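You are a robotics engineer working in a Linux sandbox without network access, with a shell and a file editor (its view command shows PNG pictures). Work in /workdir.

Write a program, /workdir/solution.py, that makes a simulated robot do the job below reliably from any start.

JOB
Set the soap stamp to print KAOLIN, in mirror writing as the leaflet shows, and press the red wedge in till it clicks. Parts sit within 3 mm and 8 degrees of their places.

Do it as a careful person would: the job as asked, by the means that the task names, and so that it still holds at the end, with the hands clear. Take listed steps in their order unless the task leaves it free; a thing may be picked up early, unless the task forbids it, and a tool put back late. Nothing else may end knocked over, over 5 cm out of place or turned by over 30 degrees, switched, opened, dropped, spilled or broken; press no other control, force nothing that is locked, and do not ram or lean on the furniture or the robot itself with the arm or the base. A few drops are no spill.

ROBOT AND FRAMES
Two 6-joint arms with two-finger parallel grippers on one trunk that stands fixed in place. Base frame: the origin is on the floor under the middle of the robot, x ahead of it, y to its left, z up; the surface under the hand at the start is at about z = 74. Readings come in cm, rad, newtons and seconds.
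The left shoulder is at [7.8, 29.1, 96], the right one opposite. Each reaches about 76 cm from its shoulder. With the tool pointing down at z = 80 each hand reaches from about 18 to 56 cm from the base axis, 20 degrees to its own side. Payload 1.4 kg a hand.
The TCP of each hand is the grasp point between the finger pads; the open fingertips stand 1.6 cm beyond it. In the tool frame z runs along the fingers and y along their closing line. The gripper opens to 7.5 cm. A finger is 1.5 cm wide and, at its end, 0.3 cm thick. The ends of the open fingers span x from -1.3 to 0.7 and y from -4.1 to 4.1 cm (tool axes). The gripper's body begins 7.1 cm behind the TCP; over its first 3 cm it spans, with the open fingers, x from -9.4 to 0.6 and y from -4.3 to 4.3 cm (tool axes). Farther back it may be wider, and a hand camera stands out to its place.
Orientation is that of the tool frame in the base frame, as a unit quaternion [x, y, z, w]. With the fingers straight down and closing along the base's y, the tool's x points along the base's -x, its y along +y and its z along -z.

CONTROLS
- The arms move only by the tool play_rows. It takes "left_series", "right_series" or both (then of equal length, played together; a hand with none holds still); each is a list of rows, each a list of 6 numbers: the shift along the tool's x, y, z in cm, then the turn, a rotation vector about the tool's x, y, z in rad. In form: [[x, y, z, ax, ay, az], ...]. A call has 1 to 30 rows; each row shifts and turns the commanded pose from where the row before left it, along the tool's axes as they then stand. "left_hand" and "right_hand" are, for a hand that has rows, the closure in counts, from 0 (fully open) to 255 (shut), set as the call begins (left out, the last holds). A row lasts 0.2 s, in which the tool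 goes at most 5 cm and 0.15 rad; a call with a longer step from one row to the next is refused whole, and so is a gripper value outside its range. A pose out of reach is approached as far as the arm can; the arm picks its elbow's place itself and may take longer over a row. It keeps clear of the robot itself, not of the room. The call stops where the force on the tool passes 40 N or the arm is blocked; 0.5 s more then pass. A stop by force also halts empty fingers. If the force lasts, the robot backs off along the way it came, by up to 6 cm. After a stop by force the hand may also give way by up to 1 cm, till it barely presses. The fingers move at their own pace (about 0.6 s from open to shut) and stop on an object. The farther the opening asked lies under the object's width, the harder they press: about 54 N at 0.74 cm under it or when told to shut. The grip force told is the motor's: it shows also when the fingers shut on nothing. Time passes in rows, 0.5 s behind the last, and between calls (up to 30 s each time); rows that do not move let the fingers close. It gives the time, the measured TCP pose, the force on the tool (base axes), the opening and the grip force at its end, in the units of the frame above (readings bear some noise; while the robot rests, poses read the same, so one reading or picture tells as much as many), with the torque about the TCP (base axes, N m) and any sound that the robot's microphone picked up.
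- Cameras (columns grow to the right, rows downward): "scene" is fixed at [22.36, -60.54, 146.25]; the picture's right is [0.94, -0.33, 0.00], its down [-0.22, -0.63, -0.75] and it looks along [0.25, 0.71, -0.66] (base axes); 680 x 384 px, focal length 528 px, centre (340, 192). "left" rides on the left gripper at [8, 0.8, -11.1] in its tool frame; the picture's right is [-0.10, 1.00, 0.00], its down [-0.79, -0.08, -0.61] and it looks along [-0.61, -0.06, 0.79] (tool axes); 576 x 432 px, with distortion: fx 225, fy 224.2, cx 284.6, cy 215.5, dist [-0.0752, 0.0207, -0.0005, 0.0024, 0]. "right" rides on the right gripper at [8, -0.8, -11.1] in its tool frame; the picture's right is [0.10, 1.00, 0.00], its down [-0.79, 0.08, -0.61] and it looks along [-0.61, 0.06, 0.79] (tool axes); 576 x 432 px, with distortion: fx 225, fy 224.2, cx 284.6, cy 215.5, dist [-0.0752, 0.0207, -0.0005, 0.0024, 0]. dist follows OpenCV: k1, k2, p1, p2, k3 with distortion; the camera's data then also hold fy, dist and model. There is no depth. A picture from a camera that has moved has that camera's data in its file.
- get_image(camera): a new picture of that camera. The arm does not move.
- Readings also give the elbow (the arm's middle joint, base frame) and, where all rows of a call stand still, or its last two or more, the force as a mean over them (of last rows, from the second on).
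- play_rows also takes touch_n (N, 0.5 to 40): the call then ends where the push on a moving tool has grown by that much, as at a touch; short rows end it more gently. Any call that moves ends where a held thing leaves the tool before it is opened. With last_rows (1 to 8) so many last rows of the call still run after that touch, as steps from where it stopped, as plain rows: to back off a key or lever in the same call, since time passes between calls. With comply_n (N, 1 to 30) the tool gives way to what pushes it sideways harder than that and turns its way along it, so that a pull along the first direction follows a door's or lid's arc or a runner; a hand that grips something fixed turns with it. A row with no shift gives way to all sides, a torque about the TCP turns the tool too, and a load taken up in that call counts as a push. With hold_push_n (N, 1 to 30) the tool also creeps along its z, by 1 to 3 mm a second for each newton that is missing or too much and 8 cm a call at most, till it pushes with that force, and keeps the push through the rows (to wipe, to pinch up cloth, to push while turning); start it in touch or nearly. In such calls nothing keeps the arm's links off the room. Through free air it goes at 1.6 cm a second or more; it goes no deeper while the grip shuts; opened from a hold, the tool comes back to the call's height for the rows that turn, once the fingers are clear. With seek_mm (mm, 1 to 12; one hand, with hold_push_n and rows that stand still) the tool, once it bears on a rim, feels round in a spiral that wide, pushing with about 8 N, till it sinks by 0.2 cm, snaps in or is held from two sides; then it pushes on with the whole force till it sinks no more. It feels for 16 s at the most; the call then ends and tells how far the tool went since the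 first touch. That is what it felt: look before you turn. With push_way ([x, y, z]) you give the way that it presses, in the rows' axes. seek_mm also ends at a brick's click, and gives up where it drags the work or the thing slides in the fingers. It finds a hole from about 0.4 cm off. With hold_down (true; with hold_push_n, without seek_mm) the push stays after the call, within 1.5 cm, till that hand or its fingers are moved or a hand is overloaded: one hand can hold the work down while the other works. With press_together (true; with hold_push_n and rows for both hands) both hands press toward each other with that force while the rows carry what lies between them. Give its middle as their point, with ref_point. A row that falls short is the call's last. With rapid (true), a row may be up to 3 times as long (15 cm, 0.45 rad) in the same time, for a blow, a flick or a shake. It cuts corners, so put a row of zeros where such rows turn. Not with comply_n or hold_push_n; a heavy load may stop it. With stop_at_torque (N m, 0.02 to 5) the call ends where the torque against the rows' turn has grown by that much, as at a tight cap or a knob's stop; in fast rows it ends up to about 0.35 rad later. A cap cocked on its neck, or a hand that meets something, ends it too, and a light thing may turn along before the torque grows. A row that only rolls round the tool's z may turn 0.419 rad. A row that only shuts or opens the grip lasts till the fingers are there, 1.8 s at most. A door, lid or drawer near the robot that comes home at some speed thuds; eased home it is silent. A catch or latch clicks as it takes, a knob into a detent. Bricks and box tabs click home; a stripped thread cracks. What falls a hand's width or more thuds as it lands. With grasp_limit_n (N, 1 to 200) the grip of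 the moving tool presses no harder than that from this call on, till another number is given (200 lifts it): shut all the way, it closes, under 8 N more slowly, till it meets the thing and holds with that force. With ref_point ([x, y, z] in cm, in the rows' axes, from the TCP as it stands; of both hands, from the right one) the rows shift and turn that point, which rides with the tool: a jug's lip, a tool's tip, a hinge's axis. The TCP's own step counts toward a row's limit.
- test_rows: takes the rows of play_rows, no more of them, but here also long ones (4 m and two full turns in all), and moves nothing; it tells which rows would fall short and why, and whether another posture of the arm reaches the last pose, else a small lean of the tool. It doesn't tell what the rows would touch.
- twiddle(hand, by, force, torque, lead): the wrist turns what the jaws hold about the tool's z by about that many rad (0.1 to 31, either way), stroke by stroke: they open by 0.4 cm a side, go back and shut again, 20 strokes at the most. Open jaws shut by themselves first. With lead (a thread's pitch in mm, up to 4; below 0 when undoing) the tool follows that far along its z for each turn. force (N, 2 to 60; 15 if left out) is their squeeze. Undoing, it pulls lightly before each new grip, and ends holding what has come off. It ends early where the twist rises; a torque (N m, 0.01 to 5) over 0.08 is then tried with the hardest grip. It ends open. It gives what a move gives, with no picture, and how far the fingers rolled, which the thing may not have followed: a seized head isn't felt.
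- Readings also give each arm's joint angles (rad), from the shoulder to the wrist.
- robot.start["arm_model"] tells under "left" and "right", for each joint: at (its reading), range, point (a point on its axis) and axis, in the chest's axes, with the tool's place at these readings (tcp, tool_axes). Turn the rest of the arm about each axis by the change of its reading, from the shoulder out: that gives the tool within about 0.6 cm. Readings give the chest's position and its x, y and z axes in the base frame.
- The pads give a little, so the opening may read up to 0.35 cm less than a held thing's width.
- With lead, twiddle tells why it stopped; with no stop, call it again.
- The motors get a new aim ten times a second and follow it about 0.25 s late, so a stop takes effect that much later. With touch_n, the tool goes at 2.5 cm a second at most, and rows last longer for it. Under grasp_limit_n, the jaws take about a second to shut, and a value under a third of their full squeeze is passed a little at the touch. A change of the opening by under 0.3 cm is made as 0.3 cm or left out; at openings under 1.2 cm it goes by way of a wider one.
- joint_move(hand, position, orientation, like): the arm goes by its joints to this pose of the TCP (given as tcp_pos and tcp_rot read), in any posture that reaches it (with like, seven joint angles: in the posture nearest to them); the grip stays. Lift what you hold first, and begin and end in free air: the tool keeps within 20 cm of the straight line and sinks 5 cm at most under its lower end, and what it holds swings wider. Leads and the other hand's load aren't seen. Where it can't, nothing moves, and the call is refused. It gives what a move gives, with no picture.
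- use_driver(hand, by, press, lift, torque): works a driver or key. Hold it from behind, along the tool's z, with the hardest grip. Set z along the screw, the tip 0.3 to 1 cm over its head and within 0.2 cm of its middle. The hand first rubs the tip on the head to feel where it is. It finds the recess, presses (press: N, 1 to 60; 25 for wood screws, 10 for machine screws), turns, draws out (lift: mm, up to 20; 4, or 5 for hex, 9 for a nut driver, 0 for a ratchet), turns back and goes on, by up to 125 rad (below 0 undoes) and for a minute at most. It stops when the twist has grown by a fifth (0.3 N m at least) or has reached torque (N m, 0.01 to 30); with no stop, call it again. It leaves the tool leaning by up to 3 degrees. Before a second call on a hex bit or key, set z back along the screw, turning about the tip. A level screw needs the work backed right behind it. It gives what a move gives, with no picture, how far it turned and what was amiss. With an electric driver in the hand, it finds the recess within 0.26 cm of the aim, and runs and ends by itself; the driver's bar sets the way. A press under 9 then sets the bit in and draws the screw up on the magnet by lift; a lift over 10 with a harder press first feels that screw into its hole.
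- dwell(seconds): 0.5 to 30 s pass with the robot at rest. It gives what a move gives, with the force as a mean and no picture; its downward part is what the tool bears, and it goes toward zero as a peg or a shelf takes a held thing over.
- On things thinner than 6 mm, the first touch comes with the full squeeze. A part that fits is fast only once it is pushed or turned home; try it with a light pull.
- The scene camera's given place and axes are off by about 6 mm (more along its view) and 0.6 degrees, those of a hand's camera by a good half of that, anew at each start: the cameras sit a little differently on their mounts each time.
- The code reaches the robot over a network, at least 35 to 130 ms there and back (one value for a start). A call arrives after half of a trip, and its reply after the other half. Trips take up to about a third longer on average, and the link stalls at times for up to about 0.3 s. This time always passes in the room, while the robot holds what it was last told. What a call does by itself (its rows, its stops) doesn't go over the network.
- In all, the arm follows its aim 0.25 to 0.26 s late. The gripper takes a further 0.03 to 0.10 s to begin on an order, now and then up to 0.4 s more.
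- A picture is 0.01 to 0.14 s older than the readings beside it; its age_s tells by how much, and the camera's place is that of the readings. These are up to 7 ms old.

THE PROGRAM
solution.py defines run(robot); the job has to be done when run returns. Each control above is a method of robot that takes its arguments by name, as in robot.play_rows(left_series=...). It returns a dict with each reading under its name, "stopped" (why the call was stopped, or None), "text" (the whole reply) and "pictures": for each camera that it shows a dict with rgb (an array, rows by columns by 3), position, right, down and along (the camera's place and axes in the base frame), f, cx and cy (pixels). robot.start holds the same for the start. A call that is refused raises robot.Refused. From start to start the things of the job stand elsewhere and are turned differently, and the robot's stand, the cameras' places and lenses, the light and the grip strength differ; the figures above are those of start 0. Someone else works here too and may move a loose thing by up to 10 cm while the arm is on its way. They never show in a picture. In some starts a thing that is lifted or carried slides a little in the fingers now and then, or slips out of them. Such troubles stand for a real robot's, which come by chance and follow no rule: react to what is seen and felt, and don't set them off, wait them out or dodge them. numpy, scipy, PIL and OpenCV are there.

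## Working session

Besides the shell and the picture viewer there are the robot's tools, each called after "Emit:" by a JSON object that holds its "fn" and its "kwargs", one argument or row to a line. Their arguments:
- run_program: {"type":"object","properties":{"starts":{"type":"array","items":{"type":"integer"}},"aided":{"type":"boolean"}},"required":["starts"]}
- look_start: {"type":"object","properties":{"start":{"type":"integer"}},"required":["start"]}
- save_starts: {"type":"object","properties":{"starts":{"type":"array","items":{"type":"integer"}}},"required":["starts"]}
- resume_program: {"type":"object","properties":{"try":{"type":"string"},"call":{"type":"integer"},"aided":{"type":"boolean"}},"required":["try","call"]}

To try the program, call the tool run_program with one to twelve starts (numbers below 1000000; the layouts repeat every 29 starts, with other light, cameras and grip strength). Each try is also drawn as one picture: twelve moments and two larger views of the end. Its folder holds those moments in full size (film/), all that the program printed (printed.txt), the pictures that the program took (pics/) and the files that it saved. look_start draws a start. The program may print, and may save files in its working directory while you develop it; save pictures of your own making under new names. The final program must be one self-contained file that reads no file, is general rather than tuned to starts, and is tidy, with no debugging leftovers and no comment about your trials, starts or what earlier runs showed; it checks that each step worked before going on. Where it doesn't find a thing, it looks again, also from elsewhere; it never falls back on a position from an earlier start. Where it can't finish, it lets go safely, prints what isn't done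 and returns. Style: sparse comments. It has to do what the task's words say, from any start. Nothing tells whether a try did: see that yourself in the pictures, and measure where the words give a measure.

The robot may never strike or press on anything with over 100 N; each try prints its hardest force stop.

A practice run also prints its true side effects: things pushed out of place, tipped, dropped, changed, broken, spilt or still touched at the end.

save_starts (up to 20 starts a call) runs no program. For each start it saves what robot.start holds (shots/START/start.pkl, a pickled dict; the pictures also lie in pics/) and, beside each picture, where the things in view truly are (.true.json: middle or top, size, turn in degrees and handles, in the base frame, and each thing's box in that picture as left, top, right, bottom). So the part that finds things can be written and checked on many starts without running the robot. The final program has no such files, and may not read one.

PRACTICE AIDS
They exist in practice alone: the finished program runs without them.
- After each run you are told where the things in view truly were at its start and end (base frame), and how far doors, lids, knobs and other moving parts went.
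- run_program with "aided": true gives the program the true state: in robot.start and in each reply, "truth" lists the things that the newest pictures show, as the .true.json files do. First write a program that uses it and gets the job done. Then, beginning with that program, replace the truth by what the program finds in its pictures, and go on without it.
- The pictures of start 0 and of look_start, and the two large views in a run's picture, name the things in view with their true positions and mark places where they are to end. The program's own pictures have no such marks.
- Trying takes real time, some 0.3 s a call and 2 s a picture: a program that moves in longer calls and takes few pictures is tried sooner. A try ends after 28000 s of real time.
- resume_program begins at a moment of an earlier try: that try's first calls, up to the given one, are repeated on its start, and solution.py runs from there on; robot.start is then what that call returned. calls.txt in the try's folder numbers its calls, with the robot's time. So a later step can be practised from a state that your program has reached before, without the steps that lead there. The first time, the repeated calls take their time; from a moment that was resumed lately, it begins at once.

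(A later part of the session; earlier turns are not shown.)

View /workdir/tmp/a.png

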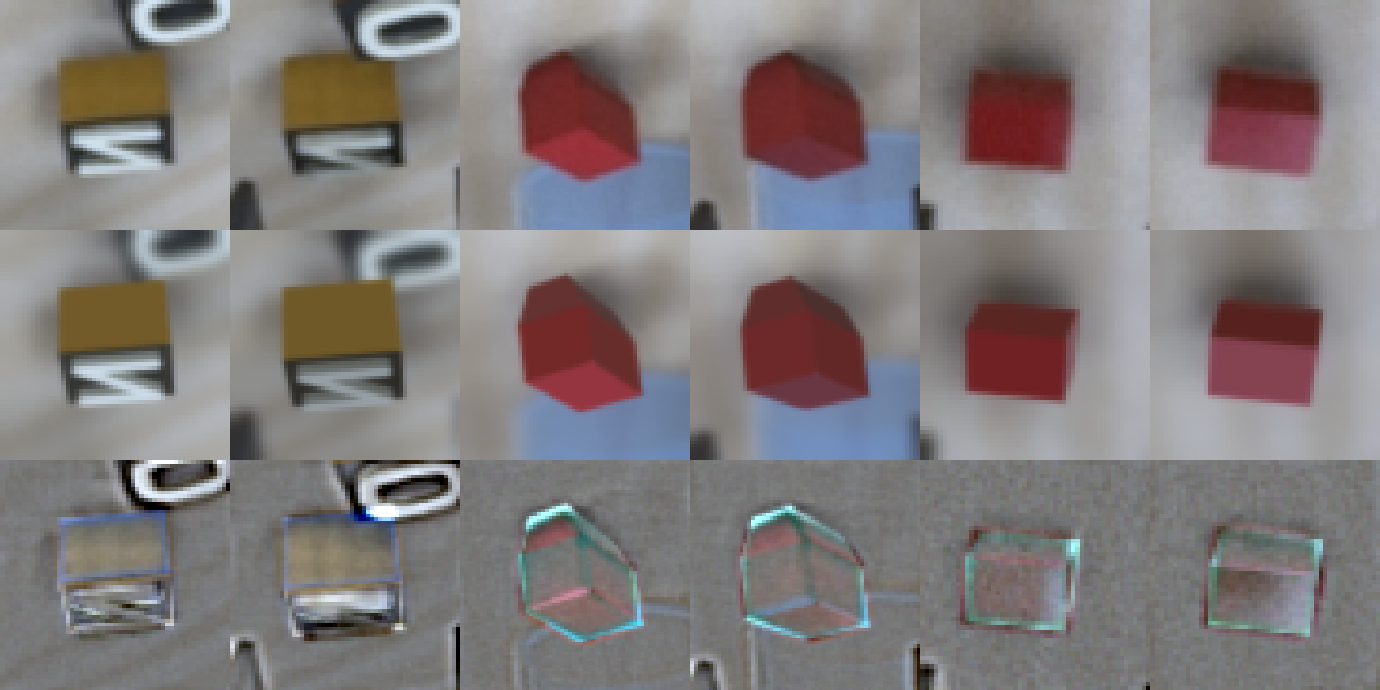

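```bash
cd /workdir && wc -l src/*.py && cat src/p1_geom.py && cat src/p2_vision.py
```

```text
   224 src/p1_geom.py
   494 src/p2_vision.py
   531 src/p3_world.py
   356 src/p4_plan.py
   130 src/p5_motion.py
   414 src/p6_job.py
  2149 total
"""Sets the soap stamp to print KAOLIN and locks it with the red wedge.

Lengths are in cm, angles in rad, and a pose is a 4x4 matrix. The holder's x runs along its
channel toward the red end; a part's x is its width, y the letter's up, z its height.
"""
import re
from dataclasses import dataclass
from functools import lru_cache, partial
from itertools import product

import cv2
import numpy as np
from scipy import ndimage
from scipy.spatial.transform import Rotation

inv = np.linalg.inv
norm = np.linalg.norm
deg = np.radians
UP = np.array([0.0, 0.0, 1.0])
HANDS = ("left", "right")
SIDE = {"left": 1, "right": -1}


# ---------------------------------------------------------------- poses

def turn(vector):
    return cv2.Rodrigues(np.asarray(vector, float))[0]


def turn_of(R):
    return Rotation.from_matrix(R[:3, :3]).as_rotvec()


def pose(position=(0, 0, 0), R=None):
    T = np.eye(4)
    T[:3, 3] = position
    if R is not None:
        T[:3, :3] = R
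    return T


def step(x):
    return pose(x[:3], turn(x[3:6]))


def step_between(A, B):
    D = inv(A) @ B
    return np.r_[D[:3, 3], turn_of(D)]


def spin(angle):
    return pose(R=turn([0, 0, angle]))


def raised(T, height):
    return pose(height * UP) @ T


def apply(T, points):
    return np.asarray(points, float) @ T[:3, :3].T + T[:3, 3]


def heading(T):
    return np.arctan2(T[1, 0], T[0, 0])


def wrap(angle, period=2 * np.pi):
    return (angle + period / 2) % period - period / 2


def jacobian(function, x, h=1e-4):
    y = function(x)
    return np.stack([(function(x + h * e) - y) / h for e in np.eye(len(x))], -1)


def facing(yaw, tilt):
    """Tool axes: fingers down, the camera behind, tipped forward by tilt and turned by yaw."""
    return turn([0, 0, yaw]) @ turn([0, np.pi - tilt, 0])


# ---------------------------------------------------------------- arms

UPPER_ARM, FOREARM, CRANK = 26.4, np.hypot(24.5, 6.0), np.arctan2(6.0, 24.5)
SHOULDER_OUT, WRIST_LINK = 2.0, 7.405
TCP_IN_WRIST = np.array([4.4, 0.0, 16.62])
LEAST_BEND = 0.2
JOINT_LOW = np.array([-2.5, -1.53, 0.36, -1.53, -1.53, -2.05])
JOINT_HIGH = np.array([2.5, 2.05, 3.05, 1.53, 1.53, 2.05])


def forward(base, q):
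    """Joints: base, shoulder, elbow, wrist pitch, wrist yaw, wrist roll."""
    fore = q[1] + q[2] - CRANK
    wrist = np.array([SHOULDER_OUT + UPPER_ARM * np.sin(q[1]) + FOREARM * np.sin(fore), 0,
                      UPPER_ARM * np.cos(q[1]) + FOREARM * np.cos(fore)])
    R = turn([0, q[1] + q[2] + q[3], 0])
    wrist += WRIST_LINK * R[:, 2]
    R = R @ turn([q[4], 0, 0]) @ turn([0, 0, q[5]])
    return pose(base, turn([0, 0, q[0]])) @ pose(wrist + R @ TCP_IN_WRIST, R)


def forearm(base, q):
    """Points along the forearm, from its middle to the wrist."""
    fore, lengths = q[1] + q[2] - CRANK, np.array([0.5, 0.75, 1]) * FOREARM
    out = SHOULDER_OUT + UPPER_ARM * np.sin(q[1]) + lengths * np.sin(fore)
    return base + np.c_[out * np.cos(q[0]), out * np.sin(q[0]), UPPER_ARM * np.cos(q[1]) + lengths * np.cos(fore)]


def inverse(base, T, least_bend=0.0):
    """Joints for one pose or a stack of them; an arm too short stays short at the same height."""
    R = T[..., :3, :3]
    w = T[..., :3, 3] - R @ TCP_IN_WRIST - base
    swing = np.arctan2(w[..., 1], w[..., 0])
    c, s = np.cos(swing)[..., None], np.sin(swing)[..., None]
    out, across = c * R[..., 0, :] + s * R[..., 1, :], c * R[..., 1, :] - s * R[..., 0, :]
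    pitch = np.arctan2(out[..., 2], R[..., 2, 2]) % (2 * np.pi)
    r = np.hypot(w[..., 0], w[..., 1]) - WRIST_LINK * np.sin(pitch) - SHOULDER_OUT
    z = w[..., 2] - WRIST_LINK * np.cos(pitch)
    squares, twice = UPPER_ARM ** 2 + FOREARM ** 2, 2 * UPPER_ARM * FOREARM
    r = np.minimum(r, np.sqrt(np.maximum(squares + twice * np.cos(least_bend) - z * z, 0)))
    bend = np.arccos(np.clip((r * r + z * z - squares) / twice, -1, 1))
    lean = np.arctan2(r, z) - np.arctan2(FOREARM * np.sin(bend), UPPER_ARM + FOREARM * np.cos(bend))
    return np.stack([swing, lean, bend + CRANK, pitch - lean - bend - CRANK,
                     -np.arcsin(np.clip(across[..., 2], -1, 1)),
                     np.arctan2(across[..., 0], across[..., 1])], -1)


def joint_room(q):
    """How far the joints are from their ends; 1 leaves just enough for corrections."""
    return (np.minimum(q - JOINT_LOW, JOINT_HIGH - q) / [0.1, 0.1, 0.24, 0.07, 0.1, 0.1]).min()


# ---------------------------------------------------------------- parts

WEDGE, HOLDER, TABLE, HAND = "wedge", "holder", "table", "hand"
LETTERS = tuple(reversed("KAOLIN"))
ORDER = (*LETTERS, WEDGE)
SYMMETRIC = ("N", "I", "O", WEDGE)
STROKES = {
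    "N": [[(-1, 1), (-1, -1), (1, 1), (1, -1)]],
    "I": [[(0, 1), (0, -1)]],
    "L": [[(1, 1), (1, -1), (-1, -1)]],
    "O": [[(np.cos(a), np.sin(a)) for a in np.linspace(0, 2 * np.pi, 17)]],
    "A": [[(-1, -1), (0, 1), (1, -1)], [(-.7, -.43), (.7, -.43)]],
    "K": [[(1, 1), (1, -1)], [(-1, 1), (1, -.25)], [(.22, .2), (-1, -1)]],
    "E": [[(-1, 1), (1, 1), (1, -1), (-1, -1)], [(1, 0), (-.6, 0)]],
    "T": [[(-1, 1), (1, 1)], [(0, 1), (0, -1)]],
}
GLYPH_HALF, STROKE_RADIUS = np.array([0.43, 0.68]), 0.122
RELIEF = 0.28
SIZE = {name: np.array([1.0 if name == "I" else 1.4, 2.0, 2.4]) for name in STROKES}
SIZE[WEDGE] = np.array([1.4, 2.0, 2.1])
WEDGE_FOOT = np.array([0.3, 0.03, 0.8])

BASE_HALF = np.array([6.3, 2.6])
FRAME_HALF, FRAME_FOOT, RIM = np.array([5.5, 1.82]), 2.25, 3.6
MOUTH_HALF, FLOOR = np.array([4.84, 1.15]), 2.7
CHANNEL_HALF = 4.7
STRIPE, PATCH = (4.95, 5.41, 1.58), (3.42, 4.58, 0.88)


def slot(name):
    """The part's pose in the holder when the row is closed up."""
    before = sum(SIZE[other][0] for other in ORDER[:ORDER.index(name)])
    return pose((before + SIZE[name][0] / 2 - CHANNEL_HALF, 0, FLOOR + SIZE[name][2] / 2))


def box_corners(half, low, high):
    return np.array([(x * half[0], y * half[1], z) for z in (low, high)
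                     for x, y in ((-1, -1), (1, -1), (1, 1), (-1, 1))])


def shoulder(name):
    """Height of the top of the part's flat sides over its middle."""
    return SIZE[name][2] / 2 - (0 if name == WEDGE else RELIEF)


@lru_cache(None)
def solid(name):
    """Corners about the part's middle, and its faces, anticlockwise from outside, top first."""
    half = SIZE[name] / 2
    if name == WEDGE:
        corners = np.r_[box_corners(half[:2] - WEDGE_FOOT[:2], -half[2], 0)[:4],
                        box_corners(half, WEDGE_FOOT[2] - half[2], half[2])]
    else:
        corners = box_corners(half, -half[2], shoulder(name))
    top = len(corners) - 4
    sides = [(k + i, k + (i + 1) % 4, k + 4 + (i + 1) % 4, k + 4 + i)
             for k in range(0, top, 4) for i in range(4)]
    return corners, np.array([range(top, top + 4), (3, 2, 1, 0)] + sides)


def outline(name):
    if name == HOLDER:
        return np.r_[box_corners(BASE_HALF, 0, FRAME_FOOT), box_corners(FRAME_HALF, FRAME_FOOT, RIM)]
    return box_corners(SIZE[name] / 2, -SIZE[name][2] / 2, SIZE[name][2] / 2)


def lowest(name, M):
    return apply(M, solid(name)[0])[:, 2].min()


def glyph_distance(name, x, y):
    best = np.inf
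    for line in STROKES[name]:
        points = np.array(line) * GLYPH_HALF
            d = b - a
            t = np.clip(((x - a[0]) * d[0] + (y - a[1]) * d[1]) / (d @ d), 0, 1)
            best = np.minimum(best, np.hypot(x - a[0] - t * d[0], y - a[1] - t * d[1]))
    return best - STROKE_RADIUS


# ---------------------------------------------------------------- hand

TIP, FINGER_FRONT, PAD, FULL_OPENING = 1.6, 0.57, 0.05, 7.5
# Cuts through a finger: height over its tip, x of its back edge, thickness.
FINGER_CUTS = ((0, -0.68, 0.27), (1.5, -2.2, 0.5), (3.0, -3.9, 0.9), (6.5, -9.0, 3.0))


def finger_pieces(opening, side):
    cuts = [[(x, side * (opening / 2 + PAD + y), TIP - h) for y in (0, thick) for x in (FINGER_FRONT, back)]
            for h, back, thick in FINGER_CUTS]
    return [np.array(a + b) for a, b in zip(cuts, cuts[1:])]


# ---------------------------------------------------------------- pictures

class View:
    """A hand camera's picture, its colours divided by the table's."""

    def __init__(self, picture):
        self.focal = np.array([picture["f"], picture.get("fy", picture["f"])])
        self.centre = np.array([picture["cx"], picture["cy"]])
        self.dist = np.array(picture.get("dist", np.zeros(5)), float)
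        self.read_pose = pose(picture["position"],
                              np.array([picture["right"], picture["down"], picture["along"]]).T)
        rgb = picture["rgb"].astype(np.float32) + 2
        self.shape = rgb.shape[:2]
        r, g, b = rgb[:self.shape[0] // 2:3, ::3].reshape(-1, 3).T
        woody = (r > g) & (r < 1.4 * g) & (b < 0.92 * g) & (b > 0.55 * g) & (g > 45)
        if woody.sum() < 50:
            woody[:] = True
        tint = np.array([np.median((r / g)[woody]), 1, np.median((b / g)[woody])])
        self.image = rgb / (tint * np.median(g[woody])).astype(np.float32)
        r, g, b = self.image.transpose(2, 0, 1)
        self.yellow = g - b
        self.brassy = (g - b) / (g + 0.05)
        self.ruddy = (r - g) / (r + 0.05)
        self.hidden = np.zeros(self.shape, np.uint8)

    def project(self, points):
        depth = np.maximum(points[..., 2], 0.05)
        x, y = np.clip(points[..., 0] / depth, -3, 3), np.clip(points[..., 1] / depth, -3, 3)
        k1, k2, p1, p2, k3 = self.dist
        r = x * x + y * y
        s = 1 + r * (k1 + r * (k2 + r * k3))
        return np.stack([x * s + 2 * p1 * x * y + p2 * (r + 2 * x * x),
                         y * s + p1 * (r + 2 * y * y) + 2 * p2 * x * y], -1) * self.focal + self.centre

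    def ray(self, pixel):
        K = np.array([[self.focal[0], 0, self.centre[0]], [0, self.focal[1], self.centre[1]], [0, 0, 1]])
        return np.r_[cv2.undistortPoints(np.array([[pixel]], float), K, self.dist).ravel(), 1]

    def sample(self, pixels, image=None, outside=0.0):
        pixels = pixels.astype(np.float32)
        return cv2.remap(self.image if image is None else image, pixels[..., 0], pixels[..., 1],
                         cv2.INTER_LINEAR, borderValue=(outside,) * 4)

    def plane(self, M, xs, ys):
        """The pixels of a grid in the xy plane of M."""
        x, y = np.meshgrid(xs, ys)
        return self.project(apply(M, np.stack([x, y, 0 * x], -1)))

    def steep(self, M, xs, ys, least):
        """Which points of that grid the camera looks down on by more than this angle."""
        x, y = np.meshgrid(xs, ys)
        camera = inv(M)[:3, 3]
        return np.arctan2(camera[2], np.hypot(x - camera[0], y - camera[1])) > least

    def cover(self, mask, points, grow=0):
        hull = cv2.convexHull(np.round(np.clip(self.project(points), -2000, 2000)).astype(np.int32))
        cv2.fillConvexPoly(mask, hull, 1)
        if grow:
            cv2.polylines(mask, [hull], True, 1, 2 * grow)
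        return mask

    def free(self, pixels, mask=None):
        u, v = np.round(pixels[..., 0]).astype(int), np.round(pixels[..., 1]).astype(int)
        inside = (u > 2) & (v > 2) & (u < self.shape[1] - 3) & (v < self.shape[0] - 3)
        mask = self.hidden if mask is None else mask
        return inside & (mask[v * inside, u * inside] == 0)


@dataclass
class Fit:
    pose: np.ndarray
    cost: float
    information: np.ndarray = None
    offset: np.ndarray = None
    total: float = 0.0


def solve_step(J, r, prior, moved):
    information, gradient = J.T @ J, J.T @ r
    return np.linalg.solve(information + prior, gradient - prior @ moved), information, gradient


def settle_fit(M, cost, information, gradient, total=0.0):
    information = information + 1e-2 * np.eye(6)
    return Fit(M, cost, information, np.linalg.solve(information, gradient), total)


# ---------------------------------------------------------------- edges in a picture

def line_marks(a, b, inward, spacing):
    """Rows of (point, direction, inward) along a straight edge."""
    a, b = np.array(a, float), np.array(b, float)
    count = max(1, round(norm(b - a) / spacing))
    return [(a + (b - a) * (k + 0.5) / count, (b - a) / norm(b - a), inward) for k in range(count)]


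def edge_offsets(view, coarse, fine, pixels, normals, reach):
    """Where along each normal the picture rises, and by how much."""
    def profiles(image, s):
        grid, along = pixels[:, None] + s[..., None] * normals[:, None], (normals[:, ::-1] * (1, -1))[:, None]
        return sum(view.sample(grid + k * along, image) for k in (-1, 0, 1)) / 3

    s = np.arange(-reach, reach + 0.1, 0.5)[None]
    rise = profiles(coarse, s + 1) - profiles(coarse, s - 1)
    k = (rise * np.exp(-0.5 * (s / reach) ** 2)).argmax(1)
    offsets = s[0, k]
    for _ in range(3):
        window = profiles(fine, offsets[:, None] + np.arange(-2, 2.1, 0.5))
        share = np.clip((window - window[:, :1]) / np.maximum(window[:, -1:] - window[:, :1], 1e-3), 0, 1)
        offsets = offsets + 2.25 - 0.5 * share.sum(1)
    return offsets, rise[np.arange(len(k)), k]


def fit_edges(view, M, marks_for, coarse, fine, prior, reaches, mask):
    """Fits edges that rise inward; the cost is the share of the visible ones that are missing."""
    start = M
    for reach in reaches:
        points, directions, inward = marks_for(inv(M)[:3, 3]).transpose(1, 0, 2)
        pixels = view.project(apply(M, points))
        normals = (view.project(apply(M, points + 0.01 * directions)) - pixels)[:, ::-1] * (1, -1)
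        normals *= np.sign(((view.project(apply(M, points + 0.01 * inward)) - pixels) * normals).sum(1))[:, None]
        normals /= norm(normals, axis=1, keepdims=True) + 1e-9
        shown = np.all([view.free(pixels + k * normals, mask) for k in (-2, 0, 2)], 0)
        if shown.sum() < 12:
            return Fit(M, 1.0, total=shown.sum())
        points, pixels, normals = points[shown], pixels[shown], normals[shown]
        offsets, rise = edge_offsets(view, coarse, fine, pixels, normals, reach)
        J = jacobian(lambda x: (view.project(apply(M @ step(x), points)) * normals).sum(1), np.zeros(6))
        x = np.zeros(6)
        for spread in (reach, reach / 2, reach / 4):
            weight = (rise > 0.12) / (1 + ((offsets - J @ x) / spread) ** 2) / (0.3 * reach)
            x, information, gradient = solve_step(J * weight[:, None], offsets * weight, prior,
                                                  step_between(start, M))
        cost = 1 - np.mean((rise > 0.12) & (abs(offsets - J @ x) < 0.8))
        M, gradient = M @ step(x), gradient - information @ x
    return settle_fit(M, cost, information, gradient, shown.sum())


def holder_marks(camera):
    marks = []
    for axis, sign in product((0, 1), (-1, 1)):
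        out, across = np.eye(3)[axis] * sign, np.eye(3)[1 - axis] * (FRAME_HALF[1 - axis] - 0.15)
        wall_shown = camera @ out > FRAME_HALF[axis]
< truncated lines 378-457 >
...], np.float32).T


@lru_cache(None)
def glyph_texture(name):
    x, y = np.meshgrid(np.arange(-25, 26) * TEXEL, np.arange(-35, 36) * TEXEL)
    return np.clip(0.5 - glyph_distance(name, x, y) / (1.5 * TEXEL), 0, 1).astype(np.float32)


class Patch:
    """Compares the picture round one block with a drawing of that block."""

    def __init__(self, view, name, M, margin, mask, setting=TABLE):
        self.view, self.setting = view, setting
        pixels = view.project(apply(M, outline(name)))
        self.low = np.maximum(np.floor(pixels.min(0)).astype(int) - margin, 0)
        high = np.minimum(np.ceil(pixels.max(0)).astype(int) + margin + 1, view.shape[::-1])
        self.window = np.s_[self.low[1]:high[1], self.low[0]:high[0]]
        self.image = view.image[self.window]
        self.open = (mask[self.window] == 0).astype(np.float32)
        self.size = self.image.shape[1::-1]
        self.u, self.v = (np.arange(n, dtype=np.float32) for n in self.size)

    def polygon(self, corners):
        edge = np.roll(corners, -1, 0) - corners
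        edge /= norm(edge, axis=1, keepdims=True) + 1e-6
        e, c = edge[:, :, None, None], corners[:, :, None, None]
        depth = (self.u - c[:, 0]) * e[:, 1] - (self.v[:, None] - c[:, 1]) * e[:, 0]
        inside = np.clip(depth + 0.5, 0, 1)
        return np.maximum(inside[0] + inside[2] - 1, 0) * np.maximum(inside[1] + inside[3] - 1, 0)

    def glyph(self, name, M, z):
        corners = box_corners((25 * TEXEL, 35 * TEXEL), z, z)[:4]
        pixels = (self.view.project(apply(M, corners)) - self.low) * 3 + 1
        H = cv2.getPerspectiveTransform(np.float32([(0, 0), (50, 0), (50, 70), (0, 70)]), np.float32(pixels))
        return cv2.warpPerspective(glyph_texture(name), H, (3 * self.size[0], 3 * self.size[1]))

    def layers(self, name, M):
        """How much of each pixel every face covers, then the letter's top and its flanks."""
        corners, faces = solid(name)
        points = apply(M, corners)
        pixels = (self.view.project(points) - self.low).astype(np.float32)
        a, b, c = (points[faces[:, i]] for i in range(3))
        shown = (np.cross(b - a, c - b) * a).sum(1) < 0
        out = np.zeros((*self.size[::-1], len(faces) + 2), np.float32)
        for k in np.flatnonzero(shown):
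            out[..., k] = self.polygon(pixels[faces[k]])
        if name != WEDGE and shown[0]:
            top, middle, foot = (self.glyph(name, M, SIZE[name][2] / 2 - RELIEF * k) for k in (0, 0.5, 1))
            whole = cv2.resize(np.maximum(np.maximum(top, middle), foot), self.size, interpolation=cv2.INTER_AREA)
            out *= (1 - whole)[..., None]
            out[..., -2] = cv2.resize(top, self.size, interpolation=cv2.INTER_AREA)
            out[..., -1] = whole - out[..., -2]
        return cv2.GaussianBlur(out, (5, 5), BLUR)

    def explain(self, name, layers, weight):
        """The backdrop and the colours that fit these layers best."""
        body = layers.sum(2)
        around = (body < 0.02).astype(np.float32) + 1e-6
        near, far = (cv2.GaussianBlur(np.dstack([self.image * around[..., None], around]), (0, 0), s)
                     for s in (1.5, 5))
        mix = near + 0.02 * far
        backdrop = mix[..., :3] / mix[..., 3:]
        n = layers.shape[2]
        tints = ["red"] * n if name == WEDGE else ["face"] + ["ochre"] * (n - 3) + ["letter", "flank"]
        usual = np.array([TINTS[t] for t in tints], np.float32)
        A = layers.reshape(-1, n) * weight.reshape(-1, 1)
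        b = (self.image - backdrop * (1 - body)[..., None]).reshape(-1, 3) * weight.reshape(-1, 1)
        guess = A @ usual
        usual = usual * np.clip((guess * b).sum() / ((guess * guess).sum() + 1e-6), 0.2, 2)
        hold = 1.0 + 0.004 * body.sum()
        colours = np.linalg.solve(A.T @ A + hold * np.eye(n), A.T @ b + hold * usual).astype(np.float32)
        return backdrop, colours, usual

    @staticmethod
    def paint(layers, backdrop, colours):
        return layers @ colours + backdrop * (1 - layers.sum(2, keepdims=True))

    def fit(self, name, M, prior, rounds=7):
        start, weight = M, self.open
        pixel = norm(M[:3, 3]) / self.view.focal[0]
        nudges = np.array([0.2, 0.2, 0.2, 0.15, 0.15, 0.15]) * pixel
        for k in range(rounds):
            layers = self.layers(name, M)
            backdrop, colours, usual = self.explain(name, layers, weight)
            drawn = self.paint(layers, backdrop, colours)
            level = float(usual[0, 0] / TINTS["red" if name == WEDGE else "face"][0])
            error = (self.image - drawn) @ COLOUR_AXES / level
            square = (error ** 2).sum(2)
            weight = self.open / np.sqrt(1 + square / (0.3 if k < 2 else 0.12) ** 2)
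            J = np.stack([(self.paint(self.layers(name, M @ step(h * e)), backdrop, colours) - drawn)
                          @ COLOUR_AXES / (h * level) for h, e in zip(nudges, np.eye(6))], -1)
            scale = weight[..., None] / 0.15
            x, information, gradient = solve_step((J * scale[..., None]).reshape(-1, 6).astype(float),
                                                  (error * scale).ravel(), prior, step_between(start, M))
            size = max(norm(x[:3]), norm(x[3:])) / pixel
            if k == rounds - 1 or (size < 0.1 and k > 1):
                break
            M = M @ step(x * min(1, 3 / size))
        total = (self.open * np.log1p(square / 0.1 ** 2)).sum()
        cost = self.misfit(name, M, layers, self.paint(layers, backdrop, usual), square) if level > 0.25 else 1.0
        return settle_fit(M, cost, information, gradient, total)

    def misfit(self, name, M, layers, expected, square):
        """Under 0.15 where the drawing is right, over 0.2 where it is wrong or mostly hidden."""
        body = layers.sum(2)
        corners = self.view.project(apply(M, outline(name))).astype(np.float32)
        if (body * self.open).sum() < 0.5 * cv2.contourArea(cv2.convexHull(corners)) + 10:
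            return 1.0
        seen = cv2.dilate(body, np.ones((3, 3))) * self.open
        error = np.sqrt(np.average(np.minimum(square, 0.3), weights=seen))
        brassy = self.view.brassy[self.window]
        if name == WEDGE:
            red = (self.view.ruddy[self.window] > 0.35) & (brassy < 0.25)
            sheen = (brassy < -0.1) & (self.image[..., 1] < 0.6) & (self.setting == HAND)
            ring = cv2.dilate(body, np.ones((9, 9))) * (1 - cv2.dilate(body, np.ones((3, 3)))) * self.open
            unlike = 1 - np.average(red | sheen, weights=seen * body ** 4)
            unlike += (self.setting == TABLE) * (red * ring).sum() / (ring.sum() + 1)
        else:
            face = layers[..., [0, -2, -1]].sum(2)
            side, top = (body - face) ** 8 * self.open, face ** 4 * self.open
            unlike = (side * (brassy < 0.2)).sum() / (side.sum() + 5)
            if self.setting != HAND and (face * self.open).sum() > 0.1 * body.sum():
                (a, b), (_, c) = np.cov(self.image[..., 2].ravel(), expected[..., 2].ravel(), aweights=top.ravel()) + 1e-6
                unlike += 1 - b / np.sqrt(a * c) * min(1, abs(b) / c / 0.6)
                unlike += 1.5 * max(np.average(brassy > 0.25, weights=top) - 0.3, 0)
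        return float(np.hypot(error * (0.7 if self.setting == HAND else 1), 0.6 * unlike))


LETTER_GRID, LETTER_TURNS = 0.1, deg(np.arange(0, 360, 6))


@lru_cache(None)
def letter_templates():
    axis = np.arange(-11, 12) * LETTER_GRID
    gx, gy = np.meshgrid(axis, axis)
    keys, shapes, masks = [], [], []
    for name, angle in product(STROKES, LETTER_TURNS):
        if name in SYMMETRIC and angle >= np.pi:
            continue
        x, y = gx * np.cos(angle) + gy * np.sin(angle), gy * np.cos(angle) - gx * np.sin(angle)
        mask = ((abs(x) < SIZE[name][0] / 2 - 0.05) & (abs(y) < 0.93)).ravel().astype(float)
        shape = np.clip(0.5 - glyph_distance(name, x, y) / 0.24, 0, 1).ravel()
        shape = (shape - shape @ mask / mask.sum()) * mask
        keys.append((name, angle))
        shapes.append(shape / norm(shape))
        masks.append(mask)
    return keys, np.array(shapes, np.float32), np.array(masks, np.float32)


def letter_guesses(view, M, reach=9, most=6, names=STROKES):
    """Likely (name, pose) of a letter block standing near M, a level frame at a block's middle."""
    keys, shapes, masks = letter_templates()
    axis = np.arange(-11 - reach, 12 + reach) * LETTER_GRID
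    top = view.sample(view.plane(M @ pose((0, 0, 1.17)), axis, axis), outside=1.0)[..., 2]
    windows = np.lib.stride_tricks.sliding_window_view(np.ascontiguousarray(top), (23, 23)).reshape(-1, 529)
    count = masks.sum(1)
    spread = np.maximum(windows ** 2 @ masks.T - (windows @ masks.T) ** 2 / count, 0)
    score = windows @ shapes.T / np.sqrt(spread + 0.01 * count)
    best, guesses = score.max(0), []
    for k in np.argsort(-best) if best.max() > 0.55 else []:
        name, angle = keys[k]
        if best[k] < best.max() - 0.3 or len(guesses) == most:
            break
        period = np.pi if name in SYMMETRIC else 2 * np.pi
        if name in names and all(name != n or abs(wrap(angle - a, period)) > 0.8 for n, a, _ in guesses):
            row, column = divmod(score[:, k].argmax(), 2 * reach + 1)
            shift = ((column - reach) * LETTER_GRID, (row - reach) * LETTER_GRID, 0)
            guesses.append((name, angle, M @ pose(shift) @ spin(angle)))
    return [(name, guess) for name, _, guess in guesses]


def letter_in_row(view, name, M):
    """Where the letter's top shows best in the channel near M, and how well from 0 to 1."""
    grid, half = 0.05, round(SIZE[name][0] * 10) - 1
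    xs, ys = np.arange(-half - 9, half + 25) * grid, np.arange(-24, 25) * grid
    top = M @ pose((0, 0, SIZE[name][2] / 2 - 0.05))
    image = view.sample(view.plane(top, xs, ys))[..., 2]
    x, y = np.meshgrid(np.arange(-half, half + 1) * grid, np.arange(-18, 19) * grid)
    shape = np.clip(0.5 - glyph_distance(name, x, y) / 0.24, 0, 1).astype(np.float32)
    _, score, _, (column, row) = cv2.minMaxLoc(cv2.matchTemplate(image, shape, cv2.TM_CCOEFF_NORMED))
    return M @ pose((xs[column + half], ys[row + 18], 0)), score


def block_spots(view, M, half, mask):
    """Level frames, at the height of M, on the small things that stand out from the table."""
    grid = 0.25
    xs, ys = (np.arange(-h - 3, h + 3.1, grid) for h in half)
    pixels = view.plane(M, xs, ys)
    blue = np.ascontiguousarray(view.image[..., 2])
    table = cv2.morphologyEx(cv2.blur(blue, (7, 7)), cv2.MORPH_CLOSE, np.ones((61, 61)))
    dark = np.clip((0.72 - blue / np.minimum(table, 1.1)) / 0.2, 0, 1)
    shown = (view.free(pixels, mask) & view.steep(M, xs, ys, deg(32))).astype(np.float32)
    dark = view.sample(pixels, dark) * shown
    radius = np.hypot(*np.mgrid[-13:14, -13:14]) * grid
    kernels = [k.astype(np.float32) / k.sum() for k in (radius < 1.1, (radius > 2.3) & (radius < 3.2))]
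    middle, ring = (cv2.filter2D(dark, -1, k) / (cv2.filter2D(shown, -1, k) + 0.02) for k in kernels)
    score = cv2.GaussianBlur(middle - ring, (0, 0), 1.5) * (cv2.filter2D(shown, -1, kernels[0]) > 0.9)
    rows, columns = np.nonzero((score > 0.3) & (score == cv2.dilate(score, np.ones((11, 11)))))
    return [M @ pose((xs[c], ys[r], 0)) for r, c in zip(rows, columns)]


def coloured(view, M):
    """Whether there is more than a shadow at M."""
    axis = np.linspace(-1, 1, 11)
    pixels = view.plane(M, axis, axis)
    return np.mean((abs(view.sample(pixels, view.brassy) - 0.06) > 0.18) | (view.sample(pixels, view.ruddy) > 0.3)) > 0.3


def wedge_guesses(view, M, reach=1.6):
    axis = np.arange(-reach, reach, 0.1)
    pixels = view.plane(M, axis, axis)
    rows, columns = np.nonzero((view.sample(pixels, view.ruddy) > 0.4) & (view.sample(pixels, view.brassy) < 0.25))
    if len(rows) < 120:
        return []
    middle = M @ pose((axis[columns].mean(), axis[rows].mean(), 0))
    return [(WEDGE, middle @ spin(angle)) for angle in deg(np.arange(0, 180, 30))]


class Silhouette:
    """The pixels round M that have the colour of the part's plain faces."""

    def __init__(self, view, name, M, mask):
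        self.view, self.name = view, name
        radius = int(3.2 * view.focal[0] / M[2, 3])
        self.low = np.round(view.project(M[:3, 3])).astype(int) - radius
        grid = np.stack(np.meshgrid(*(low + np.arange(2 * radius + 1) for low in self.low)), -1)
        brassy, ruddy = view.sample(grid, view.brassy), view.sample(grid, view.ruddy)
        coloured = (ruddy > 0.3) & (brassy < 0.25) if name == WEDGE else (brassy > 0.24) & (ruddy < 0.4)
        self.open = view.free(grid, mask).astype(np.float32)
        self.shape = coloured * self.open
        self.area = self.shape.sum() * (M[2, 3] / view.focal[0]) ** 2

    def match(self, M):
        """M moved across the view to where it fits best, and the overlap there from 0 to 1."""
        corners, faces = solid(self.name)
        points = apply(M, corners)
        pixels = self.view.project(points)
        low = np.floor(pixels.min(0))
        drawn = np.zeros((np.ceil(pixels.max(0)) - low + 1).astype(int)[::-1] * 2, np.uint8)
        for a, b, c, d in faces[int(self.name != WEDGE):]:
            if np.cross(points[b] - points[a], points[c] - points[b]) @ points[a] < 0:
                cv2.fillConvexPoly(drawn, np.round((pixels[[a, b, c, d]] - low + 0.25) * 32).astype(np.int32), 1, shift=4)
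        drawn = cv2.resize(drawn.astype(np.float32), None, fx=0.5, fy=0.5, interpolation=cv2.INTER_AREA)
        if np.any(np.greater(drawn.shape, self.shape.shape)):
            return M, 0.0
        both, shown = (cv2.matchTemplate(image, drawn, cv2.TM_CCORR) for image in (self.shape, self.open))
        _, overlap, _, place = cv2.minMaxLoc(both / (shown + self.shape.sum() - both + 1))
        ray = self.view.ray(self.view.project(M[:3, 3]) + self.low + place - low)
        return pose(ray * M[2, 3], M[:3, :3]), overlap


def identify(view, M, prior, mask, hints=()):
    """The part that stands at M as (name, fit), or None where that isn't clear."""
    guesses = wedge_guesses(view, M @ pose((0, 0, -0.15))) or letter_guesses(view, M)
    if not guesses or view.free(view.project(apply(guesses[0][1], outline(WEDGE))), mask).sum() < 7:
        return None
    patch = Patch(view, *guesses[0], 7, mask)
    tried = []
    for name, guess in [*hints, *guesses]:
        tried.append((name, patch.fit(name, guess, prior, 5)))
        if len(tried) == 2 + len(hints) and name != WEDGE and min(fit.cost for _, fit in tried) > 0.4:
            return None
    tried.sort(key=lambda t: t[1].total)
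    name, fit = tried[0]
    period = np.pi if name in SYMMETRIC else 2 * np.pi
    rivals = [f.total for n, f in tried if n != name or abs(wrap(heading(inv(fit.pose) @ f.pose), period)) > 0.4]
    if fit.cost > 0.2 or min(rivals, default=np.inf) < 1.06 * fit.total:
        return None
    return name, patch.fit(name, fit.pose, prior)
```

```bash
cd /workdir && sed -n 148,238p src/p2_vision.py
```

```text
            marks += line_marks(middle - across, middle + across, UP if wall_shown else -out, 0.25)
    if camera[0] > FRAME_HALF[0] + 3:
        marks += line_marks((STRIPE[1], -1.4, RIM), (STRIPE[1], 1.4, RIM), (1, 0, 0), 0.25)
    marks += line_marks((STRIPE[0], -1.4, RIM), (STRIPE[0], 1.4, RIM), (-1, 0, 0), 0.35)
    return np.array(marks)


def fit_holder(view, M, prior, mask, reaches=(8, 4, 2, 2)):
    return fit_edges(view, M, holder_marks, np.minimum(view.brassy, 0.45), view.yellow, prior, reaches, mask)


def finger_marks(opening):
    marks = []
    for side in (-1, 1):
        tip, middle = finger_pieces(opening, side)[:2]
        marks += line_marks(tip[0], tip[2], (0, 0, -1), 0.3) * 3
        marks += line_marks(tip[1], tip[5], (1, 0, 0), 0.25)
        for piece in (tip, middle):
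            marks += line_marks(piece[2], piece[6], (0, -side, 0), 0.25)
    return np.array(marks)


def fit_fingers(view, M, opening):
    """The tool's pose in the camera, from the outline of the open fingers."""
    dark = -cv2.cvtColor(view.image, cv2.COLOR_RGB2GRAY)
    marks = finger_marks(opening)
    prior = np.diag(np.repeat([0.5, 0.003], 3) ** -2.0)
    return fit_edges(view, M, lambda camera: marks, -np.sqrt(-dark), dark, prior, (10, 6, 3, 2, 2),
                     np.zeros_like(view.hidden))


def stripe_shown(view, M):
    pixels = view.plane(M @ pose((0, 0, RIM)), np.linspace(*STRIPE[:2], 3), np.linspace(-1.2, 1.2, 7))
    red = (view.sample(pixels, view.ruddy) > 0.33) & (view.sample(pixels, view.brassy) < 0.25)
    return np.mean((red & view.free(pixels)).any(1)) > 0.5


HOLDER_GRID = 0.4


@lru_cache(None)
def holder_templates():
    axis = np.arange(-18, 19) * HOLDER_GRID
    gx, gy = np.meshgrid(axis, axis)
    templates = []
    for angle in deg(np.arange(0, 360, 6)):
        x, y = gx * np.cos(angle) + gy * np.sin(angle), gy * np.cos(angle) - gx * np.sin(angle)
        beyond = np.maximum(abs(x) - FRAME_HALF[0], abs(y) - FRAME_HALF[1])
        brass = np.clip(-beyond / HOLDER_GRID + 0.5, 0, 1) - ((beyond > 0.4) & (beyond < 1.4))
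        red = (x > PATCH[0]) & (beyond < 0)
        templates.append((angle, (brass * (1 - red)).astype(np.float32), red.astype(np.float32)))
    return templates


def holder_guess(view, M, half):
    """The likeliest pose of the holder on the table within half of M, and how well it matches."""
    xs, ys = (np.arange(-h - 7.2, h + 7.3, HOLDER_GRID) for h in half)
    pixels = view.plane(M @ pose((0, 0, RIM - 0.3)), xs, ys)
    shown = view.free(pixels) & view.steep(M, xs, ys, deg(30))
    red = (np.clip(view.sample(pixels, view.ruddy) / 0.2 - 1.5, 0, 1) * shown
           * (view.sample(pixels, view.brassy) < 0.2)).astype(np.float32)
    brass = (np.clip(view.sample(pixels, view.brassy) / 0.15 - 1.2, 0, 1) * shown).astype(np.float32)
    best = (-1, M)
    for angle, brass_shape, red_shape in holder_templates():
        score = (cv2.matchTemplate(brass, brass_shape, cv2.TM_CCORR)
                 + 2 * np.minimum(cv2.matchTemplate(red, red_shape, cv2.TM_CCORR), 20)) / 240
        _, top, _, (column, row) = cv2.minMaxLoc(score)
        if top > best[0]:
            best = (top, M @ pose((xs[column + 18], ys[row + 18], 0)) @ spin(angle))
    return best[1], best[0]


# ---------------------------------------------------------------- blocks in a picture

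TEXEL, BLUR = 0.03, 0.57
TINTS = {"face": (0.23, 0.24, 0.27), "letter": (1.18, 1.28, 1.37), "flank": (0.56, 0.59, 0.58),
         "ochre": (0.7, 0.56, 0.26), "red": (0.69, 0.255, 0.28)}
COLOUR_AXES = np.array([[0.35, 0.35, 0.35], [0.9, -0.9, 0], [0.35, 0.35, -0.7]], np.float32).T


@lru_cache(None)
def glyph_texture(name):
    x, y = np.meshgrid(np.arange(-25, 26) * TEXEL, np.arange(-35, 36) * TEXEL)
    return np.clip(0.5 - glyph_distance(name, x, y) / (1.5 * TEXEL), 0, 1).astype(np.float32)


class Patch:
    """Compares the picture round one block with a drawing of that block."""

    def __init__(self, view, name, M, margin, mask, setting=TABLE):
        self.view, self.setting = view, setting
```

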